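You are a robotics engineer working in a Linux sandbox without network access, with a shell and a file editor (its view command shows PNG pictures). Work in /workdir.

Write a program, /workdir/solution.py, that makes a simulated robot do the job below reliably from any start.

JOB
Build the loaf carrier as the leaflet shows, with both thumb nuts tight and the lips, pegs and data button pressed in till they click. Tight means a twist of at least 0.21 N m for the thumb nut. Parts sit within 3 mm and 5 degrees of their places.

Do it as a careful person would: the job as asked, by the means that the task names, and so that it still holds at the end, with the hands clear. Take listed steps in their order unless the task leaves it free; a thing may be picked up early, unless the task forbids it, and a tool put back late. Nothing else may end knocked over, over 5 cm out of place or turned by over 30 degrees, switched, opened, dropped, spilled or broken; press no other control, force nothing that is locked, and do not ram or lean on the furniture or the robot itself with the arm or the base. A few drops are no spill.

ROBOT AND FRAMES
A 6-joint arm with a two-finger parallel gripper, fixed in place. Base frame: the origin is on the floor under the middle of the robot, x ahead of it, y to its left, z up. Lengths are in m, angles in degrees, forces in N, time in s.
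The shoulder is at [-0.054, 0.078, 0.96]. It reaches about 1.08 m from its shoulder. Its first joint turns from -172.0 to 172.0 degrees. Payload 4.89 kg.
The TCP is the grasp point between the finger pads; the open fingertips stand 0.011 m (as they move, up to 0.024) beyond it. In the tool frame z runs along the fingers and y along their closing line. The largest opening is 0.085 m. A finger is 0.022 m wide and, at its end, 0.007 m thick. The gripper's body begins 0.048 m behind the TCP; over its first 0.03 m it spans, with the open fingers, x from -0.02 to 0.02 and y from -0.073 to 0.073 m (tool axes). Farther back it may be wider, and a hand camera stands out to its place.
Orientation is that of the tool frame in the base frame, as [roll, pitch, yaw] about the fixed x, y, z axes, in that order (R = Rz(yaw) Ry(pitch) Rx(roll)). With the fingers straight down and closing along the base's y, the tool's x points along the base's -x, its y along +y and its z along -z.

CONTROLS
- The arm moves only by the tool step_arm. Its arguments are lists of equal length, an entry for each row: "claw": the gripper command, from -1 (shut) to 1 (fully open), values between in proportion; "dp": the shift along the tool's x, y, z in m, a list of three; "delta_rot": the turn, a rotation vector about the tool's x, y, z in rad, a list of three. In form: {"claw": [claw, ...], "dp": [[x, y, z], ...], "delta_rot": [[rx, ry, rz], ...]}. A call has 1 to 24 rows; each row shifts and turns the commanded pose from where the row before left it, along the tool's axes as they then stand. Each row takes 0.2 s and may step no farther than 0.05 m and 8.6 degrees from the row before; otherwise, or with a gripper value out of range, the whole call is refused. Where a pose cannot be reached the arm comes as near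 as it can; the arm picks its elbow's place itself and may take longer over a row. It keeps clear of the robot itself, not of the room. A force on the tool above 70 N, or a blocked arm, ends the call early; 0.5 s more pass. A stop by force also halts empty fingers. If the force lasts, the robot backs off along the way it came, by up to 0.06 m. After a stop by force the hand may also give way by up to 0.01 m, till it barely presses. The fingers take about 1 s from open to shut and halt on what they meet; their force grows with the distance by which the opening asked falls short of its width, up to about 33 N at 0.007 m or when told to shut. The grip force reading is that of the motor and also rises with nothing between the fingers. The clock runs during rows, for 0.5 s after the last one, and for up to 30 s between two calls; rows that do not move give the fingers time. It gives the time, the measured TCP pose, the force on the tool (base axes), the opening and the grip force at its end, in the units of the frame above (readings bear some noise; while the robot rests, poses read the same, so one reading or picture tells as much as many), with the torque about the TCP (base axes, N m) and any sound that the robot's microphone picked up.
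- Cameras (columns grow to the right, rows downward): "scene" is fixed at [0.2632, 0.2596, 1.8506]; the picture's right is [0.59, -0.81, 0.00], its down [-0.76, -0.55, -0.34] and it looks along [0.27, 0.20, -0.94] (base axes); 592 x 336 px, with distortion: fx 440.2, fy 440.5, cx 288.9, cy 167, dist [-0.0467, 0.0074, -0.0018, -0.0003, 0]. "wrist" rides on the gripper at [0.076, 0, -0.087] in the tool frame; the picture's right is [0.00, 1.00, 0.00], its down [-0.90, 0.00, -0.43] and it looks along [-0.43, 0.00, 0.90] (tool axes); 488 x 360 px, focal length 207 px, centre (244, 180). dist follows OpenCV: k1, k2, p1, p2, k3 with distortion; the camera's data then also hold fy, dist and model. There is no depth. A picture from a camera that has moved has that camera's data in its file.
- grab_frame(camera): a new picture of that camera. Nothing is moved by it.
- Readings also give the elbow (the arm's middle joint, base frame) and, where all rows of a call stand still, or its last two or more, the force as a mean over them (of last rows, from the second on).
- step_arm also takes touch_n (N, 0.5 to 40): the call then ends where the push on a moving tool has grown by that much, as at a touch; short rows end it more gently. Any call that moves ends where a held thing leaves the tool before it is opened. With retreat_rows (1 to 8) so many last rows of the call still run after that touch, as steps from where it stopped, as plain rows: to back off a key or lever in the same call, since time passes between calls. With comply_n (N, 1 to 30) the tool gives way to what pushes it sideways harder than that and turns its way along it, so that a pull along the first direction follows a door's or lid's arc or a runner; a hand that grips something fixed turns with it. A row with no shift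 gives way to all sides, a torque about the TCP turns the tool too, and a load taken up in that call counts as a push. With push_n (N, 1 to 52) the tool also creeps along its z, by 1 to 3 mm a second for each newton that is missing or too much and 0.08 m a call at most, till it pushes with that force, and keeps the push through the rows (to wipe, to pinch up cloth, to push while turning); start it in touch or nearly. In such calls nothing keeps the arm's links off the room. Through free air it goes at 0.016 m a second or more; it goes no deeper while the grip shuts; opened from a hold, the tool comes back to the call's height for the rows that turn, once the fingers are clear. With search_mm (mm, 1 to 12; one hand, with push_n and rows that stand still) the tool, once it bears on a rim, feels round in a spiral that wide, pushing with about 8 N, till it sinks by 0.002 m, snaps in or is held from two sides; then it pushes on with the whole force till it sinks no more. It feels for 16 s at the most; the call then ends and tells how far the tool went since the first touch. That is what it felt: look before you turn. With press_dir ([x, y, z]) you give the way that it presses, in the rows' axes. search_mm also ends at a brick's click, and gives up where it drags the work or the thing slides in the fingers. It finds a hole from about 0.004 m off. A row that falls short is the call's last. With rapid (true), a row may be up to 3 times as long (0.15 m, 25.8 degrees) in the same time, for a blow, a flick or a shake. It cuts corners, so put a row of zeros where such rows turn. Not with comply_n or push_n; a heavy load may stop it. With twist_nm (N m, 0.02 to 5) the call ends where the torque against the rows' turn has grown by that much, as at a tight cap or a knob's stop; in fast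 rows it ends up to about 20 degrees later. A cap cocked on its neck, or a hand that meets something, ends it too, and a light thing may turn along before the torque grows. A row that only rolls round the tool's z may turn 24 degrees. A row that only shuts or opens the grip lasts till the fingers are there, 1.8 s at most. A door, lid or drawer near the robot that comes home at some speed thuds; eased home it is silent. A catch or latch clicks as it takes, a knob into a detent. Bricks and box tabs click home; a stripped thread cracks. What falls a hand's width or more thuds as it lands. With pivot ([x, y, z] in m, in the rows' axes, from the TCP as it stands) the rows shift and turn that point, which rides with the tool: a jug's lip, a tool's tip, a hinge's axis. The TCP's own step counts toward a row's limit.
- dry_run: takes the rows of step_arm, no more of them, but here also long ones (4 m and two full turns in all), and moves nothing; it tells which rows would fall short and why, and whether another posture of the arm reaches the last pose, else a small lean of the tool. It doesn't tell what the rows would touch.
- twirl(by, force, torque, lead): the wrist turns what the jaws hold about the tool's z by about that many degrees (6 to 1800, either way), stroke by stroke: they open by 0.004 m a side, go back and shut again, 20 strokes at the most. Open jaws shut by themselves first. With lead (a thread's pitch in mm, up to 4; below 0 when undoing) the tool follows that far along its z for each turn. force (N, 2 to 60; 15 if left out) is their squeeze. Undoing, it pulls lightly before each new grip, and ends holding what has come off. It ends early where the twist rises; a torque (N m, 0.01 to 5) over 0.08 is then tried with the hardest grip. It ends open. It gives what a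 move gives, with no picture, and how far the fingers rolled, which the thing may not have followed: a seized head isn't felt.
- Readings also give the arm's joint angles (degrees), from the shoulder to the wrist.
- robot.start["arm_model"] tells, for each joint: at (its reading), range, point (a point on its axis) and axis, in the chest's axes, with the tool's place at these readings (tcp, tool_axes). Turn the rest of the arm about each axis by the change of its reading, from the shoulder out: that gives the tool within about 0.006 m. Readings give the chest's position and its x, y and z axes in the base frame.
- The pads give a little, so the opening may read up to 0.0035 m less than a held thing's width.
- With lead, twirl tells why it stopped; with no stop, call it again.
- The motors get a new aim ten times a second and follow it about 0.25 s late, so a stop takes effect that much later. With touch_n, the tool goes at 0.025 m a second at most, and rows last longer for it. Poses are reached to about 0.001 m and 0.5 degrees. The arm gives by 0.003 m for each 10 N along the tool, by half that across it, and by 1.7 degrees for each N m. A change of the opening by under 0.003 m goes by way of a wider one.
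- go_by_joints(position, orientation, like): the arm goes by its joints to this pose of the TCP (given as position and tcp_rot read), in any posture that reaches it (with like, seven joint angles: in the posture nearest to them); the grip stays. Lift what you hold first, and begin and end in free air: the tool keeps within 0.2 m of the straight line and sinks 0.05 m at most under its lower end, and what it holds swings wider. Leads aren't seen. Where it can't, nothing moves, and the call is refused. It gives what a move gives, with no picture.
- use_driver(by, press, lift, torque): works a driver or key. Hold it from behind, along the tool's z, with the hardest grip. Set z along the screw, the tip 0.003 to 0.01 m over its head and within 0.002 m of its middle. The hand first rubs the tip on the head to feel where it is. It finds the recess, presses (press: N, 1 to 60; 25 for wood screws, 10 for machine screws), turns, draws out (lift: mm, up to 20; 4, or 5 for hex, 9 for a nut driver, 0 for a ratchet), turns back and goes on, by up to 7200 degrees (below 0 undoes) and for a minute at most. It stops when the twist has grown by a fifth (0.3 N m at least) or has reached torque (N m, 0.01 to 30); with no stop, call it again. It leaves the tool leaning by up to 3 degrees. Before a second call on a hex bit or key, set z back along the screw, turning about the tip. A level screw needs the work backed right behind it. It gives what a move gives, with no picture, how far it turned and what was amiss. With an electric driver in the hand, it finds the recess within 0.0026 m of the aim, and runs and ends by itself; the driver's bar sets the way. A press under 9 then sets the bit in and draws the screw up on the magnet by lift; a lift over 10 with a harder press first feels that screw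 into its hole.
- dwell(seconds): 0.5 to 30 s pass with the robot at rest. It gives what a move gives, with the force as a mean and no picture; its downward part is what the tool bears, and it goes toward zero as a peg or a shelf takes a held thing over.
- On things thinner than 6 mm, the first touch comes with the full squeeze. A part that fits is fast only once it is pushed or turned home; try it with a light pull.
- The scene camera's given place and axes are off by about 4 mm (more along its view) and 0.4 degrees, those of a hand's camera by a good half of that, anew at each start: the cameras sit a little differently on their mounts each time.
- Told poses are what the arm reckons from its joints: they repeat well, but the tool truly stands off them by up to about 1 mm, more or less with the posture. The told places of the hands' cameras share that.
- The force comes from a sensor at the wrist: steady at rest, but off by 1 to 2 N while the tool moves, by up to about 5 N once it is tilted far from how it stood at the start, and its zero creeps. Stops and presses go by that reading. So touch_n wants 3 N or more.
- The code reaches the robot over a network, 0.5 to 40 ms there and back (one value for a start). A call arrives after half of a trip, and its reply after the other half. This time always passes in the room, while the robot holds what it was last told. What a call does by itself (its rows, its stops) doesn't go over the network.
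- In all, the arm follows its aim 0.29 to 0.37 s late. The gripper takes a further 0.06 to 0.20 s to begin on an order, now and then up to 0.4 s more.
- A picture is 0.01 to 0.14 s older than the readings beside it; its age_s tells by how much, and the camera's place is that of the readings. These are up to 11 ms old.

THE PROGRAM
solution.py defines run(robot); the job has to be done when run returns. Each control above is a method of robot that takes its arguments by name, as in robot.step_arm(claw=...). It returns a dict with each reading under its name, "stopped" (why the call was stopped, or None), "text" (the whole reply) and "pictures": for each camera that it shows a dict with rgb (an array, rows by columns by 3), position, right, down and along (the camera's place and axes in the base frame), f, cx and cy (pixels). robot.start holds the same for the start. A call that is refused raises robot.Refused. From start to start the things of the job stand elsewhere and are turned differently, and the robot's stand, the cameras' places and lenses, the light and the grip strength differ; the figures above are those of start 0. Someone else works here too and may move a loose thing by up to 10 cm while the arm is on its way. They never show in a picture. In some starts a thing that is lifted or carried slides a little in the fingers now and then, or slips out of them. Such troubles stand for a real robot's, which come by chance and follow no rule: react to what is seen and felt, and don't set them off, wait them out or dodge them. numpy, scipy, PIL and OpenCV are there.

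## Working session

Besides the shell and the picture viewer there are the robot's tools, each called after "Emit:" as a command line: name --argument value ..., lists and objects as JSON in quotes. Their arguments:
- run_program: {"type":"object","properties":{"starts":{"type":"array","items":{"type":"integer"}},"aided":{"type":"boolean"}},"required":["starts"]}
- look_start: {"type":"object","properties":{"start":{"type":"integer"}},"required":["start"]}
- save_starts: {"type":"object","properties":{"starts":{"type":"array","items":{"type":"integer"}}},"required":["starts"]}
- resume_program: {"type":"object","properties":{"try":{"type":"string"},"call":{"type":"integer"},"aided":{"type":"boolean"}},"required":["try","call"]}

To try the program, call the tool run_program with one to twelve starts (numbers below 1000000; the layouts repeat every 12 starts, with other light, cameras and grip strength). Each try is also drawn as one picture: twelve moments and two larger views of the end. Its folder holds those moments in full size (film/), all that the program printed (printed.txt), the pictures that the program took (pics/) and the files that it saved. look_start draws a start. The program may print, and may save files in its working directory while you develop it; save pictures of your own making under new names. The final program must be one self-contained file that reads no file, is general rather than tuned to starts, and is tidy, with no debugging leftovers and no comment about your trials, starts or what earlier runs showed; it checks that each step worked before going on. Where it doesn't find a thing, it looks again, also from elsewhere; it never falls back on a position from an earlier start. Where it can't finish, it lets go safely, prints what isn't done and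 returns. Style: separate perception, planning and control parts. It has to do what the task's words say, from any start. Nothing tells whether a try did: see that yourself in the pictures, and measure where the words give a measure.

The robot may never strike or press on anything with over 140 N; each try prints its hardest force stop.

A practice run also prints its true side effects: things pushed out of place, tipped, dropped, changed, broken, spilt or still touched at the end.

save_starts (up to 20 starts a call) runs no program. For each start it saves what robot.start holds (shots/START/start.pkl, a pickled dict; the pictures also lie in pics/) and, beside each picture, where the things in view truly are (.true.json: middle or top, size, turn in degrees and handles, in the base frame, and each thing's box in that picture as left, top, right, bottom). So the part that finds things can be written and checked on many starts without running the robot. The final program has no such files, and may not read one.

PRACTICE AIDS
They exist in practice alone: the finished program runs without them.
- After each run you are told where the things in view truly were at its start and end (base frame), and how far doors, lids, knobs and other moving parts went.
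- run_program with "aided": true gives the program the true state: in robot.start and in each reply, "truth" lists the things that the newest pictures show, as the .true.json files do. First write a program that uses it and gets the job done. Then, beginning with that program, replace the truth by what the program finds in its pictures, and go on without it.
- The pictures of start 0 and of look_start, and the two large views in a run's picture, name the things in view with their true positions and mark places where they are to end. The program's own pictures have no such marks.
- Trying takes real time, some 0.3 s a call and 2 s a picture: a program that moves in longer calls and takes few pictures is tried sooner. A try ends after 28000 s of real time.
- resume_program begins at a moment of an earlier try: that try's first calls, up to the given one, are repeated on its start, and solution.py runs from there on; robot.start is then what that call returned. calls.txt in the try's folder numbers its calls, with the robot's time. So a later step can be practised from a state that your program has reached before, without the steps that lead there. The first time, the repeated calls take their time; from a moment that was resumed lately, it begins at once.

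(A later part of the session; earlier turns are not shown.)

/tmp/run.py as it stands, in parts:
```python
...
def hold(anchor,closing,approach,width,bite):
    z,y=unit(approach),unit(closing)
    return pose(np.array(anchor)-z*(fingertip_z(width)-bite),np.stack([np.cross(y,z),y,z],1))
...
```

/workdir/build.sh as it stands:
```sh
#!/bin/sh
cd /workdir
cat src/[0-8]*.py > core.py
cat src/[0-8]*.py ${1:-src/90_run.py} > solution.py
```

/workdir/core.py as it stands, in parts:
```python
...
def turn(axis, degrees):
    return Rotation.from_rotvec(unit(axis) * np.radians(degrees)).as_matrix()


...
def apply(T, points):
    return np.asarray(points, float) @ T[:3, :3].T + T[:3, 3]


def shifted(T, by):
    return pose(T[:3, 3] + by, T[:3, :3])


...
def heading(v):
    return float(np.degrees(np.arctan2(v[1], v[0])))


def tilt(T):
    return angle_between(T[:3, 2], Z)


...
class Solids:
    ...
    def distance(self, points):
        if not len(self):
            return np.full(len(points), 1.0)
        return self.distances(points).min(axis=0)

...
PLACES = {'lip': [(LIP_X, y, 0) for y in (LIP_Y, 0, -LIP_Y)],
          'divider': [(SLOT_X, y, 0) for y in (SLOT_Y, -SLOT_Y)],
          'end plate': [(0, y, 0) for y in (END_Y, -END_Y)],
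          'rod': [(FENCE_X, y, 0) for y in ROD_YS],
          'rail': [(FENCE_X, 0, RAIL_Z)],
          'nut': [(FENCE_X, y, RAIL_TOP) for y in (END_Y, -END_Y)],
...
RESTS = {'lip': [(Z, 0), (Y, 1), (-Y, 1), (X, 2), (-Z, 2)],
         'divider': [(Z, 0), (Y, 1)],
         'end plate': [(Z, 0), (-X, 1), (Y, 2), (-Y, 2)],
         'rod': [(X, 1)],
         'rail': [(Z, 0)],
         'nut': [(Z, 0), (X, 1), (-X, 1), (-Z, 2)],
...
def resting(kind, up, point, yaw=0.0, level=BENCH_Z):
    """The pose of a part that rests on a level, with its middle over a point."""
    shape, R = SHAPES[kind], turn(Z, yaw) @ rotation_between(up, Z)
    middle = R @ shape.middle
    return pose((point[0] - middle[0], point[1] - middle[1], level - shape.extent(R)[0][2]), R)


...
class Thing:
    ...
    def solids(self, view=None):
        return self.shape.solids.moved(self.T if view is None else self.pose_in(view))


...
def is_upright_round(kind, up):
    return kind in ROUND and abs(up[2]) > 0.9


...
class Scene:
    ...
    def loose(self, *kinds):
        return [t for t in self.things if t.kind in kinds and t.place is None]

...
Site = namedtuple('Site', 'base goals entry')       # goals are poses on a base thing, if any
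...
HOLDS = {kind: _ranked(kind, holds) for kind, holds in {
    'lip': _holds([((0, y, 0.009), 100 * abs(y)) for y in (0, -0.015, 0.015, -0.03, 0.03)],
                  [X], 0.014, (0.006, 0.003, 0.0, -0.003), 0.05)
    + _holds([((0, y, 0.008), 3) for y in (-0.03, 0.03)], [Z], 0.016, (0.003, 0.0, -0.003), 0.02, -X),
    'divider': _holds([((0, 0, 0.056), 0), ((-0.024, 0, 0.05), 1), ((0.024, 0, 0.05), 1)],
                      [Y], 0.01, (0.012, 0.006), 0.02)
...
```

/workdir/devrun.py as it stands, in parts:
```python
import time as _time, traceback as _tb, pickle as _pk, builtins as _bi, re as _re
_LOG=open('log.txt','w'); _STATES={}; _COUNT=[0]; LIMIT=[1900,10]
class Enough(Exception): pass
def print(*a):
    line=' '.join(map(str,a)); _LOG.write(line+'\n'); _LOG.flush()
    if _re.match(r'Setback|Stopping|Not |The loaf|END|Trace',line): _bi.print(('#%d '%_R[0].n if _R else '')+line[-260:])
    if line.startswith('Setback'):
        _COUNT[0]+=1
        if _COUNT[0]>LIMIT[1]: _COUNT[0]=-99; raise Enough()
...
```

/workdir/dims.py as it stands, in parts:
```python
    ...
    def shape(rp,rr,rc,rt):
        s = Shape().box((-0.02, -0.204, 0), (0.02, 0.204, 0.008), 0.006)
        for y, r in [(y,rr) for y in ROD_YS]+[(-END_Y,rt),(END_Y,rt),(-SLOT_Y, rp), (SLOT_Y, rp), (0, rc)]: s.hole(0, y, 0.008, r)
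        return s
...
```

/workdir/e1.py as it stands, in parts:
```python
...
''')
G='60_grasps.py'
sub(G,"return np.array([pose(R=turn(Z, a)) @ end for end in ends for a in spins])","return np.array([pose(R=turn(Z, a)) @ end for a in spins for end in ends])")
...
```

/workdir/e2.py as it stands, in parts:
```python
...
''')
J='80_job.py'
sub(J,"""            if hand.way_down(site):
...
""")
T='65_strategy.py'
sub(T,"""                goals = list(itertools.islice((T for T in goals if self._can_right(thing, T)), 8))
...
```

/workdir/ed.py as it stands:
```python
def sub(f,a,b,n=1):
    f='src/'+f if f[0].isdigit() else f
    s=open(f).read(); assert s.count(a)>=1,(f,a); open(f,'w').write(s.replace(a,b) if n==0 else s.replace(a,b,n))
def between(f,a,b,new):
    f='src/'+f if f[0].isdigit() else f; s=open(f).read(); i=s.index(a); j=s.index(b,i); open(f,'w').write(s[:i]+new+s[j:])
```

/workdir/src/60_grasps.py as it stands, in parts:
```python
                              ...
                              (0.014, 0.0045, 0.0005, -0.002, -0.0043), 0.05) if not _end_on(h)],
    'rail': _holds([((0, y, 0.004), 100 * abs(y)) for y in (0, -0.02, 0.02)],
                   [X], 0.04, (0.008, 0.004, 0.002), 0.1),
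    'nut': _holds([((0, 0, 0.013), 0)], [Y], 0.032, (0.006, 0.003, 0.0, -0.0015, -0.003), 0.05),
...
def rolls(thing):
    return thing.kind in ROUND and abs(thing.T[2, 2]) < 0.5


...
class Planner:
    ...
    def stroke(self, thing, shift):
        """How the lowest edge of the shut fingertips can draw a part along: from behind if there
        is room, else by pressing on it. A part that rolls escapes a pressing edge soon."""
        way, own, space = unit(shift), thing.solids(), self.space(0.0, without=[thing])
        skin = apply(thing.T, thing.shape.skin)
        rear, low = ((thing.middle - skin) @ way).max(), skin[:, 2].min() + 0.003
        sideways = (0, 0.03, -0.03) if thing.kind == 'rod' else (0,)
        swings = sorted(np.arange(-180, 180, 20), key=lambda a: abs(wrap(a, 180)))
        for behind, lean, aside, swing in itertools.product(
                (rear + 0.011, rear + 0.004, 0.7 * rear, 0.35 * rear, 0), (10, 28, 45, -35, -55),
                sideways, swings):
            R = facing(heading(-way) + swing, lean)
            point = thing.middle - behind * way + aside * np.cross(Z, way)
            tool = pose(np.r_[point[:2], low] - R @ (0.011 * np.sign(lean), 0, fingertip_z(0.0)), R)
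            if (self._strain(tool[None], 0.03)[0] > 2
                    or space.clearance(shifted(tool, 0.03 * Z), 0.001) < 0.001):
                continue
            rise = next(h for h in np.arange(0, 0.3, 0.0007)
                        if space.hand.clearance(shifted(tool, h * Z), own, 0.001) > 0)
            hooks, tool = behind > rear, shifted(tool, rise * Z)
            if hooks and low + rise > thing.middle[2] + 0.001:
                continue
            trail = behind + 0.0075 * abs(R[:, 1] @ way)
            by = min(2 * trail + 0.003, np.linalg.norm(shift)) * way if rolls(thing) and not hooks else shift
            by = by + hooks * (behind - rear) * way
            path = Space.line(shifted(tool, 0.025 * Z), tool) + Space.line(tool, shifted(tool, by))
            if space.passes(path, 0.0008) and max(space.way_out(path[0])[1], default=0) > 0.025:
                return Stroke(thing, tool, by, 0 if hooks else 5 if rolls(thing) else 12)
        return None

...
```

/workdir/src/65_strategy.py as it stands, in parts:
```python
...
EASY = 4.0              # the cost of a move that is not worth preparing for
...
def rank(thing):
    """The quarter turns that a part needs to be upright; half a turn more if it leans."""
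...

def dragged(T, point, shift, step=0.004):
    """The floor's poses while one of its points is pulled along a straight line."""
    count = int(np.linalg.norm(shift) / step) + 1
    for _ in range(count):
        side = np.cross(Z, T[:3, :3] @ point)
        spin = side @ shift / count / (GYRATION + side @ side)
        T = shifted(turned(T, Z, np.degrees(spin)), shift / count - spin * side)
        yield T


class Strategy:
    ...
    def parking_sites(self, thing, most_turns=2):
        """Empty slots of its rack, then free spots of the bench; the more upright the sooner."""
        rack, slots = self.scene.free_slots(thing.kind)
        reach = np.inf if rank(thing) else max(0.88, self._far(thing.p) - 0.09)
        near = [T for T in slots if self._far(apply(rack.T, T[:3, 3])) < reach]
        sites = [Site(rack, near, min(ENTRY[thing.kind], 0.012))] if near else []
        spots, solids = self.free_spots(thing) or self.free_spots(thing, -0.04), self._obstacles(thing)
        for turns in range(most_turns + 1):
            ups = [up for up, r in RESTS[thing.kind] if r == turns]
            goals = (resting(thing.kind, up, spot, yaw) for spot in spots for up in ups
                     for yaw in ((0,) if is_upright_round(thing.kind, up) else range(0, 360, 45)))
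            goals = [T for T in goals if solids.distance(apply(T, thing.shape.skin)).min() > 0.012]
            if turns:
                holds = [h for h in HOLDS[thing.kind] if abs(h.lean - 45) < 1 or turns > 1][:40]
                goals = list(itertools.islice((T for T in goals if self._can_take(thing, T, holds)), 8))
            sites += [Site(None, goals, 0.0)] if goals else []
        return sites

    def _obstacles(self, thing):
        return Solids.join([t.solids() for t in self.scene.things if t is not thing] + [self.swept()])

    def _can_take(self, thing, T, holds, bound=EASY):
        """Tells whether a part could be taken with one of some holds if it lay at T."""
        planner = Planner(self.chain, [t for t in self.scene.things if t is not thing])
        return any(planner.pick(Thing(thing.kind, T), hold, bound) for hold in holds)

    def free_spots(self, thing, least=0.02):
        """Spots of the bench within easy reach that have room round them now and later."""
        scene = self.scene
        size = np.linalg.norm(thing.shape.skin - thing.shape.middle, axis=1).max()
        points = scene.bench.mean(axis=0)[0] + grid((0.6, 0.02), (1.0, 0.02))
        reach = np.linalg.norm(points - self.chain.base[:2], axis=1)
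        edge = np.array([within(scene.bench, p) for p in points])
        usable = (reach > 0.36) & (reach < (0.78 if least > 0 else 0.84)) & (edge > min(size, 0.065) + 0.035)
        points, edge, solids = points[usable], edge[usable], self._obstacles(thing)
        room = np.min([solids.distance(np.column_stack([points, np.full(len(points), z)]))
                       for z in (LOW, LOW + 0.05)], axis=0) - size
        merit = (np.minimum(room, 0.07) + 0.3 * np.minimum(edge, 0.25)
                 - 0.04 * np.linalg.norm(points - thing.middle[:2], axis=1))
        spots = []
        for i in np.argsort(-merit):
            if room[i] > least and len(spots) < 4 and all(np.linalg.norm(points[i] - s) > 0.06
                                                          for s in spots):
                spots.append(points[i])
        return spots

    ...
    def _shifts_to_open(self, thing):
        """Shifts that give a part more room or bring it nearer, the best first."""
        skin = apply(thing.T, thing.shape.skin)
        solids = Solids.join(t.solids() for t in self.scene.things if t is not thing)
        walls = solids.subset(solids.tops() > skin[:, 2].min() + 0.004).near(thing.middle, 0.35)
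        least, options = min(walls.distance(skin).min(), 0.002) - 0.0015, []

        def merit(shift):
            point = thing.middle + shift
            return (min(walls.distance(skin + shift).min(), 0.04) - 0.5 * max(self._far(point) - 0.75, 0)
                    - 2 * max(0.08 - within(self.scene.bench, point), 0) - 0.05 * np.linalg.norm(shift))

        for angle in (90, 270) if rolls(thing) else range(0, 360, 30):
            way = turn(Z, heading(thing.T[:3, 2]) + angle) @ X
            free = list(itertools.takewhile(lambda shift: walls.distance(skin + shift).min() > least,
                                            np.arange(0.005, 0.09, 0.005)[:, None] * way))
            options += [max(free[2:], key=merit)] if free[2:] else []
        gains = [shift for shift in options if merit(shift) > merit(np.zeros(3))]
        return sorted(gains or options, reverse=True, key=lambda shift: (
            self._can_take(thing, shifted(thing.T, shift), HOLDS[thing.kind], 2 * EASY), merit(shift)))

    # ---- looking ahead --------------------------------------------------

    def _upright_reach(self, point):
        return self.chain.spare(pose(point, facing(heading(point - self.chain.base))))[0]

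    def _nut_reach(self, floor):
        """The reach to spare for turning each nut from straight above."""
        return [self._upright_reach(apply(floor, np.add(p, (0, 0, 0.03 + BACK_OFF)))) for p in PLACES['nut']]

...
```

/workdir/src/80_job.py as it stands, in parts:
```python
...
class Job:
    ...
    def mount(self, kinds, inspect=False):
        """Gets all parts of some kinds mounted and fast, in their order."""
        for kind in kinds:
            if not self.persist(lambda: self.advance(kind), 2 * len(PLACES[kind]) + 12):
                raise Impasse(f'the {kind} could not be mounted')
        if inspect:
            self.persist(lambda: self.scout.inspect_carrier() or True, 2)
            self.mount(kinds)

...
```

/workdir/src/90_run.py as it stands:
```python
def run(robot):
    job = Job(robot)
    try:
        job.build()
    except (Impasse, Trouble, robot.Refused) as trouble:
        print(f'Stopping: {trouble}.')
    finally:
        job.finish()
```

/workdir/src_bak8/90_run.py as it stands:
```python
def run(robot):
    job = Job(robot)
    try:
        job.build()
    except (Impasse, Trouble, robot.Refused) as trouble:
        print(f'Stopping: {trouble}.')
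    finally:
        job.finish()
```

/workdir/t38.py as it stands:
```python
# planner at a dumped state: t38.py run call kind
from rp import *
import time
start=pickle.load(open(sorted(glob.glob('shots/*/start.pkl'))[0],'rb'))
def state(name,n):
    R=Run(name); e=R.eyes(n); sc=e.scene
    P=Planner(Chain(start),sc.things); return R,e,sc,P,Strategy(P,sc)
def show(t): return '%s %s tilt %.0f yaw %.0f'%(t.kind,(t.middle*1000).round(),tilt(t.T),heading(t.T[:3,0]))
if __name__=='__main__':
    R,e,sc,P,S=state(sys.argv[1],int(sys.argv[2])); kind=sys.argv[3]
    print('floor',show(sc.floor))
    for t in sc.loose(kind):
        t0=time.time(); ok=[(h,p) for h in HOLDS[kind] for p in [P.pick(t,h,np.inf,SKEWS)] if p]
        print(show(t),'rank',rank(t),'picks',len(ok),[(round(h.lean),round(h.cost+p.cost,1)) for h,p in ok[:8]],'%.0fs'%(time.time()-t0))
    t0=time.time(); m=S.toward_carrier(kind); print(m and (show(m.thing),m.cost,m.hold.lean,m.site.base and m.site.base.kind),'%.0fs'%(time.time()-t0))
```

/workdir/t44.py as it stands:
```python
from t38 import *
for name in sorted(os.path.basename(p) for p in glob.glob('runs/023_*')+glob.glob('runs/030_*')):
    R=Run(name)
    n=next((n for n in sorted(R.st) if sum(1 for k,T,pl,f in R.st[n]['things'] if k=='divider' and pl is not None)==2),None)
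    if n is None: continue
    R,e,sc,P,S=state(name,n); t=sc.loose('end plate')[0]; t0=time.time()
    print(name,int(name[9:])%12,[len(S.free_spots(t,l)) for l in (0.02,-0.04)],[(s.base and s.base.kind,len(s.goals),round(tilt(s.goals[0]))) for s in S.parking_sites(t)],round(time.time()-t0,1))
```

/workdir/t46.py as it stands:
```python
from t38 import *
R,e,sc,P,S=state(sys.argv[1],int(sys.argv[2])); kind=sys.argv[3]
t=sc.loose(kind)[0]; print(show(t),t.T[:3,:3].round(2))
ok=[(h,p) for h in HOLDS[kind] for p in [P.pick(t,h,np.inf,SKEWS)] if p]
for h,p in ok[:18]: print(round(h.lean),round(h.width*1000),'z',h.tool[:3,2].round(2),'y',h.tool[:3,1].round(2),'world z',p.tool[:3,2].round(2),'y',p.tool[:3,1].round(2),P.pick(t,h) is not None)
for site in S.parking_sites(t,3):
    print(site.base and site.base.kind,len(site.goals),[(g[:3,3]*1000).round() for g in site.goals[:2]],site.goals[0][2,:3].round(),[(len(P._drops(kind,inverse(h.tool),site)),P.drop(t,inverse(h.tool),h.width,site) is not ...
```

View /workdir/v/a.png

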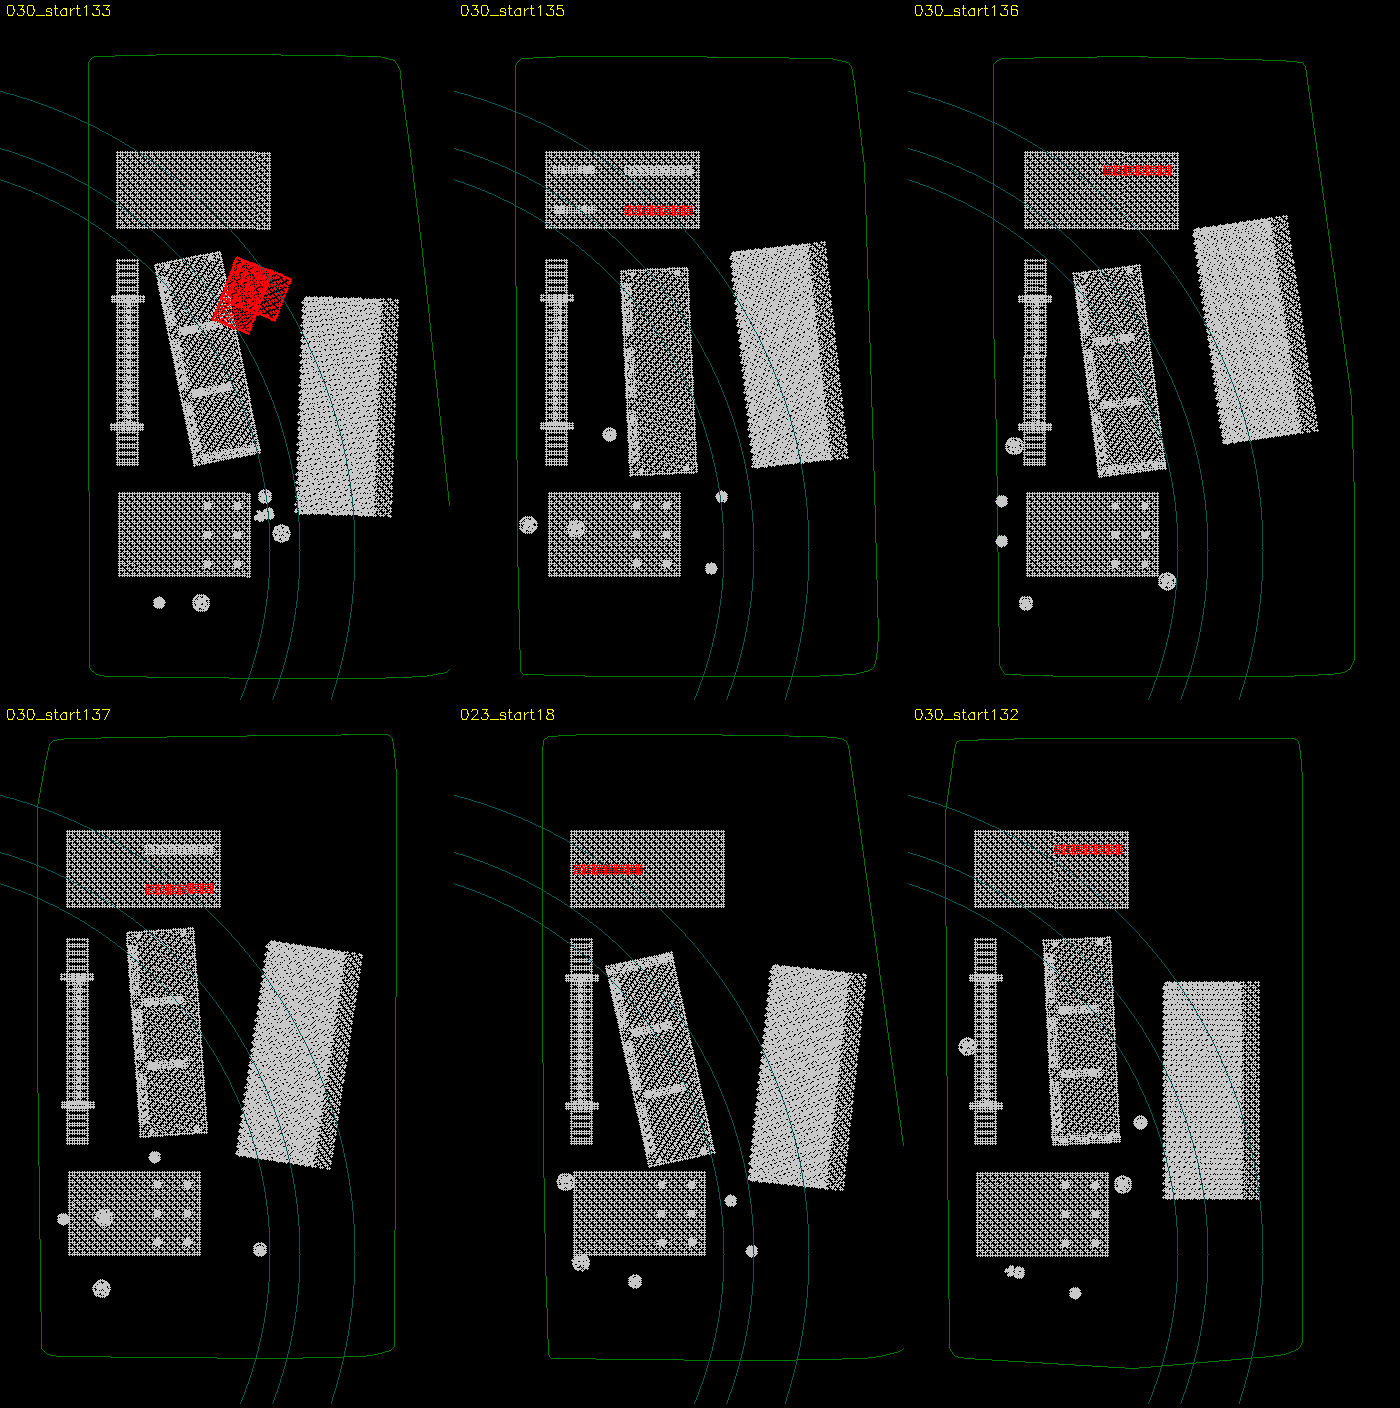

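```bash
cd /workdir; python - <<'EOF'
from ed import *
between('65_strategy.py','        for turns in range(most_turns + 1):','    def _obstacles(','''        for turns in range(most_turns + 1):
            goals = []
            for up in (up for up, r in RESTS[thing.kind] if r == turns):
                holds = righting_holds(thing.kind, up, turns)
                poses = (resting(thing.kind, up, spot, yaw) for spot in spots
                         for yaw in ((0,) if is_upright_round(thing.kind, up) else range(0, 360, 45)))
                poses = (T for T in poses if solids.distance(apply(T, thing.shape.skin)).min() > 0.012
                         and (not turns or self._can_take(thing, T, holds)))
                goals += itertools.islice(poses, 8 if turns else None)
            sites += [Site(None, goals, 0.0)] if goals else []
        return sites

''')
sub('65_strategy.py','''def dragged(''','''def righting_holds(kind, up, turns):
    """The best holds with which a part that rests one way up can be given a quarter turn upward."""
    betters = [way for way, r in RESTS[kind] + [(Z, 0)] if r == turns - 1]
    return [hold for hold in HOLDS[kind] for better in betters
            if all(hold.tool[:3, 2] @ way < -0.65 and abs(hold.tool[:3, 1] @ way) < 0.1
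                   for way in (up, better))][:40]


def dragged(''')
sub('65_strategy.py','(0.78 if least > 0 else 0.84)','(0.78 if least > 0 else 0.88)')
EOF
./build.sh devrun.py; python - <<'EOF'
from dv import *
for k in RESTS:
    print(k,[(tuple(u.astype(int)),r,len(righting_holds(k,u,r))) for u,r in RESTS[k] if r])
EOF
python t46.py 030_start133 260 "end plate" | tail -4;  python t38.py 030_start133 260 "end plate"; python t44.py
```

```text
lip [((np.int64(0), np.int64(1), np.int64(0)), 1, 40), ((np.int64(0), np.int64(-1), np.int64(0)), 1, 40), ((np.int64(1), np.int64(0), np.int64(0)), 2, 12), ((np.int64(0), np.int64(0), np.int64(-1)), 2, 40)]
divider [((np.int64(0), np.int64(1), np.int64(0)), 1, 16)]
end plate [((np.int64(-1), np.int64(0), np.int64(0)), 1, 40), ((np.int64(0), np.int64(1), np.int64(0)), 2, 12), ((np.int64(0), np.int64(-1), np.int64(0)), 2, 12)]
rod [((np.int64(1), np.int64(0), np.int64(0)), 1, 0)]
rail []
nut [((np.int64(1), np.int64(0), np.int64(0)), 1, 8), ((np.int64(-1), np.int64(0), np.int64(0)), 1, 8), ((np.int64(0), np.int64(0), np.int64(-1)), 2, 8)]
peg [((np.int64(1), np.int64(0), np.int64(0)), 1, 14), ((np.int64(-1), np.int64(0), np.int64(0)), 1, 14), ((np.int64(0), np.int64(0), np.int64(-1)), 2, 14)]
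button [((np.int64(1), np.int64(0), np.int64(0)), 1, 10), ((np.int64(-1), np.int64(0), np.int64(0)), 1, 10), ((np.int64(0), np.int64(0), np.int64(-1)), 2, 10)]
plate rack 3 [array([ 74., -40., -12.]), array([ 74.,  40., -12.])] [0. 0. 1.] [(0, False), (0, False), (0, False), (0, False), (0, False), (0, False), (0, False), (0, False), (0, False), (0, False)]
None 26 [array([ 926., -152.,  740.]), array([ 926., -152.,  740.])] [0. 0. 1.] [(0, False), (0, False), (0, False), (0, False), (0, False), (0, False), (0, False), (0, False), (0, False), (0, False)]
None 8 [array([ 926., -210.,  806.]), array([ 967., -193.,  806.])] [-1.  0.  0.] [(0, False), (0, False), (0, False), (0, False), (0, False), (0, False), (0, False), (0, False), (0, False), (0, False)]
None 12 [array([926., -94., 748.]), array([ 885., -111.,  748.])] [0. 1. 0.] [(6, True), (6, True), (6, True), (6, True), (6, True), (6, True), (6, True), (6, True), (6, True), (6, True)]
floor floor [715. 383. 819.] tilt 0 yaw 11
end plate [804. 501. 758.] tilt 96 yaw 69 rank 2.5 picks 18 [(90, np.float64(6.1)), (90, np.float64(6.0)), (90, np.float64(6.9)), (90, np.float64(6.7)), (90, np.float64(7.0)), (90, np.float64(6.9)), (90, np.float64(7.7)), (90, np.float64(7.5))] 1s
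('end plate [804. 501. 758.] tilt 96 yaw 69', np.float64(6.012798556636543), 90.0, None) 6s
023_start12 0 [2, 4] [(None, 16, 0), (None, 8, 90), (None, 10, 90)] 2.0
023_start15 3 [0, 4] [('plate rack', 1, 0), (None, 30, 0), (None, 8, 90), (None, 12, 90)] 2.7
023_start16 4 [0, 4] [(None, 32, 0), (None, 8, 90), (None, 9, 90)] 3.1
023_start18 6 [1, 4] [(None, 8, 0), (None, 5, 90), (None, 6, 90)] 1.1
023_start19 7 [1, 4] [('plate rack', 1, 0), (None, 8, 0), (None, 5, 90), (None, 5, 90)] 1.0
023_start22 10 [2, 4] [('plate rack', 1, 0), (None, 16, 0), (None, 8, 90), (None, 12, 90)] 1.7
023_start23 11 [2, 4] [('plate rack', 1, 0), (None, 16, 0), (None, 8, 90), (None, 15, 90)] 1.5
030_start132 0 [3, 4] [(None, 24, 0), (None, 8, 90), (None, 16, 90)] 1.9
030_start133 1 [0, 4] [(None, 26, 0), (None, 8, 90), (None, 12, 90)] 2.7
030_start135 3 [0, 4] [('plate rack', 1, 0), (None, 26, 0), (None, 8, 90), (None, 11, 90)] 2.6
030_start136 4 [0, 4] [(None, 26, 0), (None, 8, 90), (None, 6, 90)] 2.6
030_start137 5 [0, 4] [(None, 26, 0), (None, 8, 90), (None, 8, 90)] 2.7
030_start140 8 [3, 4] [(None, 24, 0), (None, 8, 90), (None, 16, 90)] 1.8
030_start141 9 [4, 4] [('plate rack', 1, 0), (None, 32, 0), (None, 8, 90), (None, 13, 90)] 2.8
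```

```bash
cd /workdir; python - <<'EOF'
from ed import *
sub('65_strategy.py','''            if all(hold.tool[:3, 2] @ way < -0.65 and abs(hold.tool[:3, 1] @ way) < 0.1
                   for way in (up, better))][:40]''','''            if abs(hold.tool[:3, 2] @ up) > 0.65 and hold.tool[:3, 2] @ better < -0.65][:40]''')
between('65_strategy.py','        for angle in (90, 270) if rolls','    # ---- looking ahead','''        for angle in range(0, 360, 90 if rolls(thing) else 30):
            way = turn(Z, heading(thing.T[:3, 2] if rolls(thing) else thing.T[:3, 0]) + angle) @ X
            free = list(itertools.takewhile(lambda shift: walls.distance(skin + shift).min() > least,
                                            np.arange(0.005, 0.09, 0.005)[:, None] * way))
            for shift in [max(free[2:] or free, key=merit)] if free else ():
                frees = self._can_take(thing, shifted(thing.T, shift), HOLDS[thing.kind], 2 * EASY)
                if frees or free[2:]:
                    options.append((frees, merit(shift), shift))
        gains = [option for option in options if option[0] or option[1] > merit(np.zeros(3))]
        return [shift for *_, shift in sorted(gains or options, key=lambda o: o[:2], reverse=True)]

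''')
sub('60_grasps.py','''        sideways = (0, 0.03, -0.03) if thing.kind == 'rod' else (0,)
''','''        rolling = rolls(thing) and abs(way @ thing.T[:3, 2]) < 0.7
        sideways = (0, 0.03, -0.03) if rolling and thing.kind == 'rod' else (0,)
''')
sub('60_grasps.py','''* way if rolls(thing) and not hooks else shift''','''* way if rolling and not hooks else shift''')
sub('60_grasps.py','''5 if rolls(thing) else 12''','''5 if rolling else 12''')
EOF
./build.sh devrun.py; cat > t48.py <<'EOF'
from t38 import *
for spec in sys.argv[1:]:
    name,n,kind=spec.split(':'); R,e,sc,P,S=state(name,int(n))
    for t in sc.loose(kind):
        if kind=='rod' and not rank(t): continue
        t0=time.time(); sh=S._shifts_to_open(t); print(show(t),[((s*1000).round()[:2].tolist(),S._can_take(t,shifted(t.T,s),HOLDS[kind],8)) for s in sh]); s=S.stroke(t)
        print('   ',s and ((s.shift*1000).round(),s.force,(s.tool[:3,3]*1000).round(),round(tilt(s.tool))),'%.0fs'%(time.time()-t0))
EOF
python t48.py 030_start136:642:rail 030_start136:661:rail 030_start136:461:rod 030_start133:260:"end plate"
```

```text
rail [618. 373. 744.] tilt 0 yaw 5 [([1.0, -15.0], False), ([-1.0, 15.0], False), ([9.0, -12.0], False)]
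    (array([  2., -26.,   0.]), 0, array([607., 587., 768.]), 170) 8s
rail [619. 373. 744.] tilt 0 yaw 5 [([1.0, -15.0], False), ([-1.0, 15.0], False)]
    (array([  2., -26.,   0.]), 0, array([608., 587., 768.]), 170) 8s
rod [1002.  998.  746.] tilt 90 yaw -0 [([-0.0, -85.0], False), ([-85.0, 0.0], False)]
    None 1s
rod [720. 132. 746.] tilt 90 yaw 3 [([75.0, 4.0], True)]
    (array([86.,  5.,  0.]), 0, array([639., 118., 768.]), 135) 6s
end plate [804. 501. 758.] tilt 96 yaw 69 [([-14.0, 5.0], True), ([-5.0, -1.0], True), ([-9.0, 12.0], True), ([3.0, -4.0], True), ([14.0, -5.0], True), ([-2.0, 15.0], True), ([15.0, 2.0], True), ([5.0, 14.0], True), ([12.0, 9.0], True)]
    (array([-24.,   9.,   0.]), 0, array([875., 476., 768.]), 170) 2s
```

```bash
cd /workdir; python - <<'EOF'
from ed import *
sub('60_grasps.py','''for y in (0, -0.02, 0.02)],
                   [X], 0.04''','''for y in (0, -0.02, 0.02, -0.06, 0.06)],
                   [X], 0.04''')
sub('80_job.py','2 * len(PLACES[kind]) + 12','2 * len(PLACES[kind]) + 20')
EOF
./build.sh devrun.py; python t38.py 030_start136 661 rail; (time python fake.py 13) 2>&1 | tail -8 | cut -c1-200
```

```text
floor floor [723. 358. 819.] tilt 0 yaw 7
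rail [619. 373. 744.] tilt 0 yaw 5 rank 0.0 picks 2 [(0, np.float64(12.7)), (0, np.float64(12.7))] 5s
('rail [619. 373. 744.] tilt 0 yaw 5', np.float64(12.81392316570217), 0.0, 'floor') 0s
#490 The loaf carrier is built.

real	0m41.572s
user	0m41.286s
sys	0m0.208s
```

```bash
cd /workdir; sed -i 's/LIMIT=\[1900,10\]/LIMIT=[2600,14]/' devrun.py; ./build.sh devrun.py; tail -5 solution.py
```

```text
        print(f'Stopping: {trouble}.')
    except Exception:
        print(_tb.format_exc())
    job.finish()
    print('END t%.0f calls %d' % (R.t, R.n))
```

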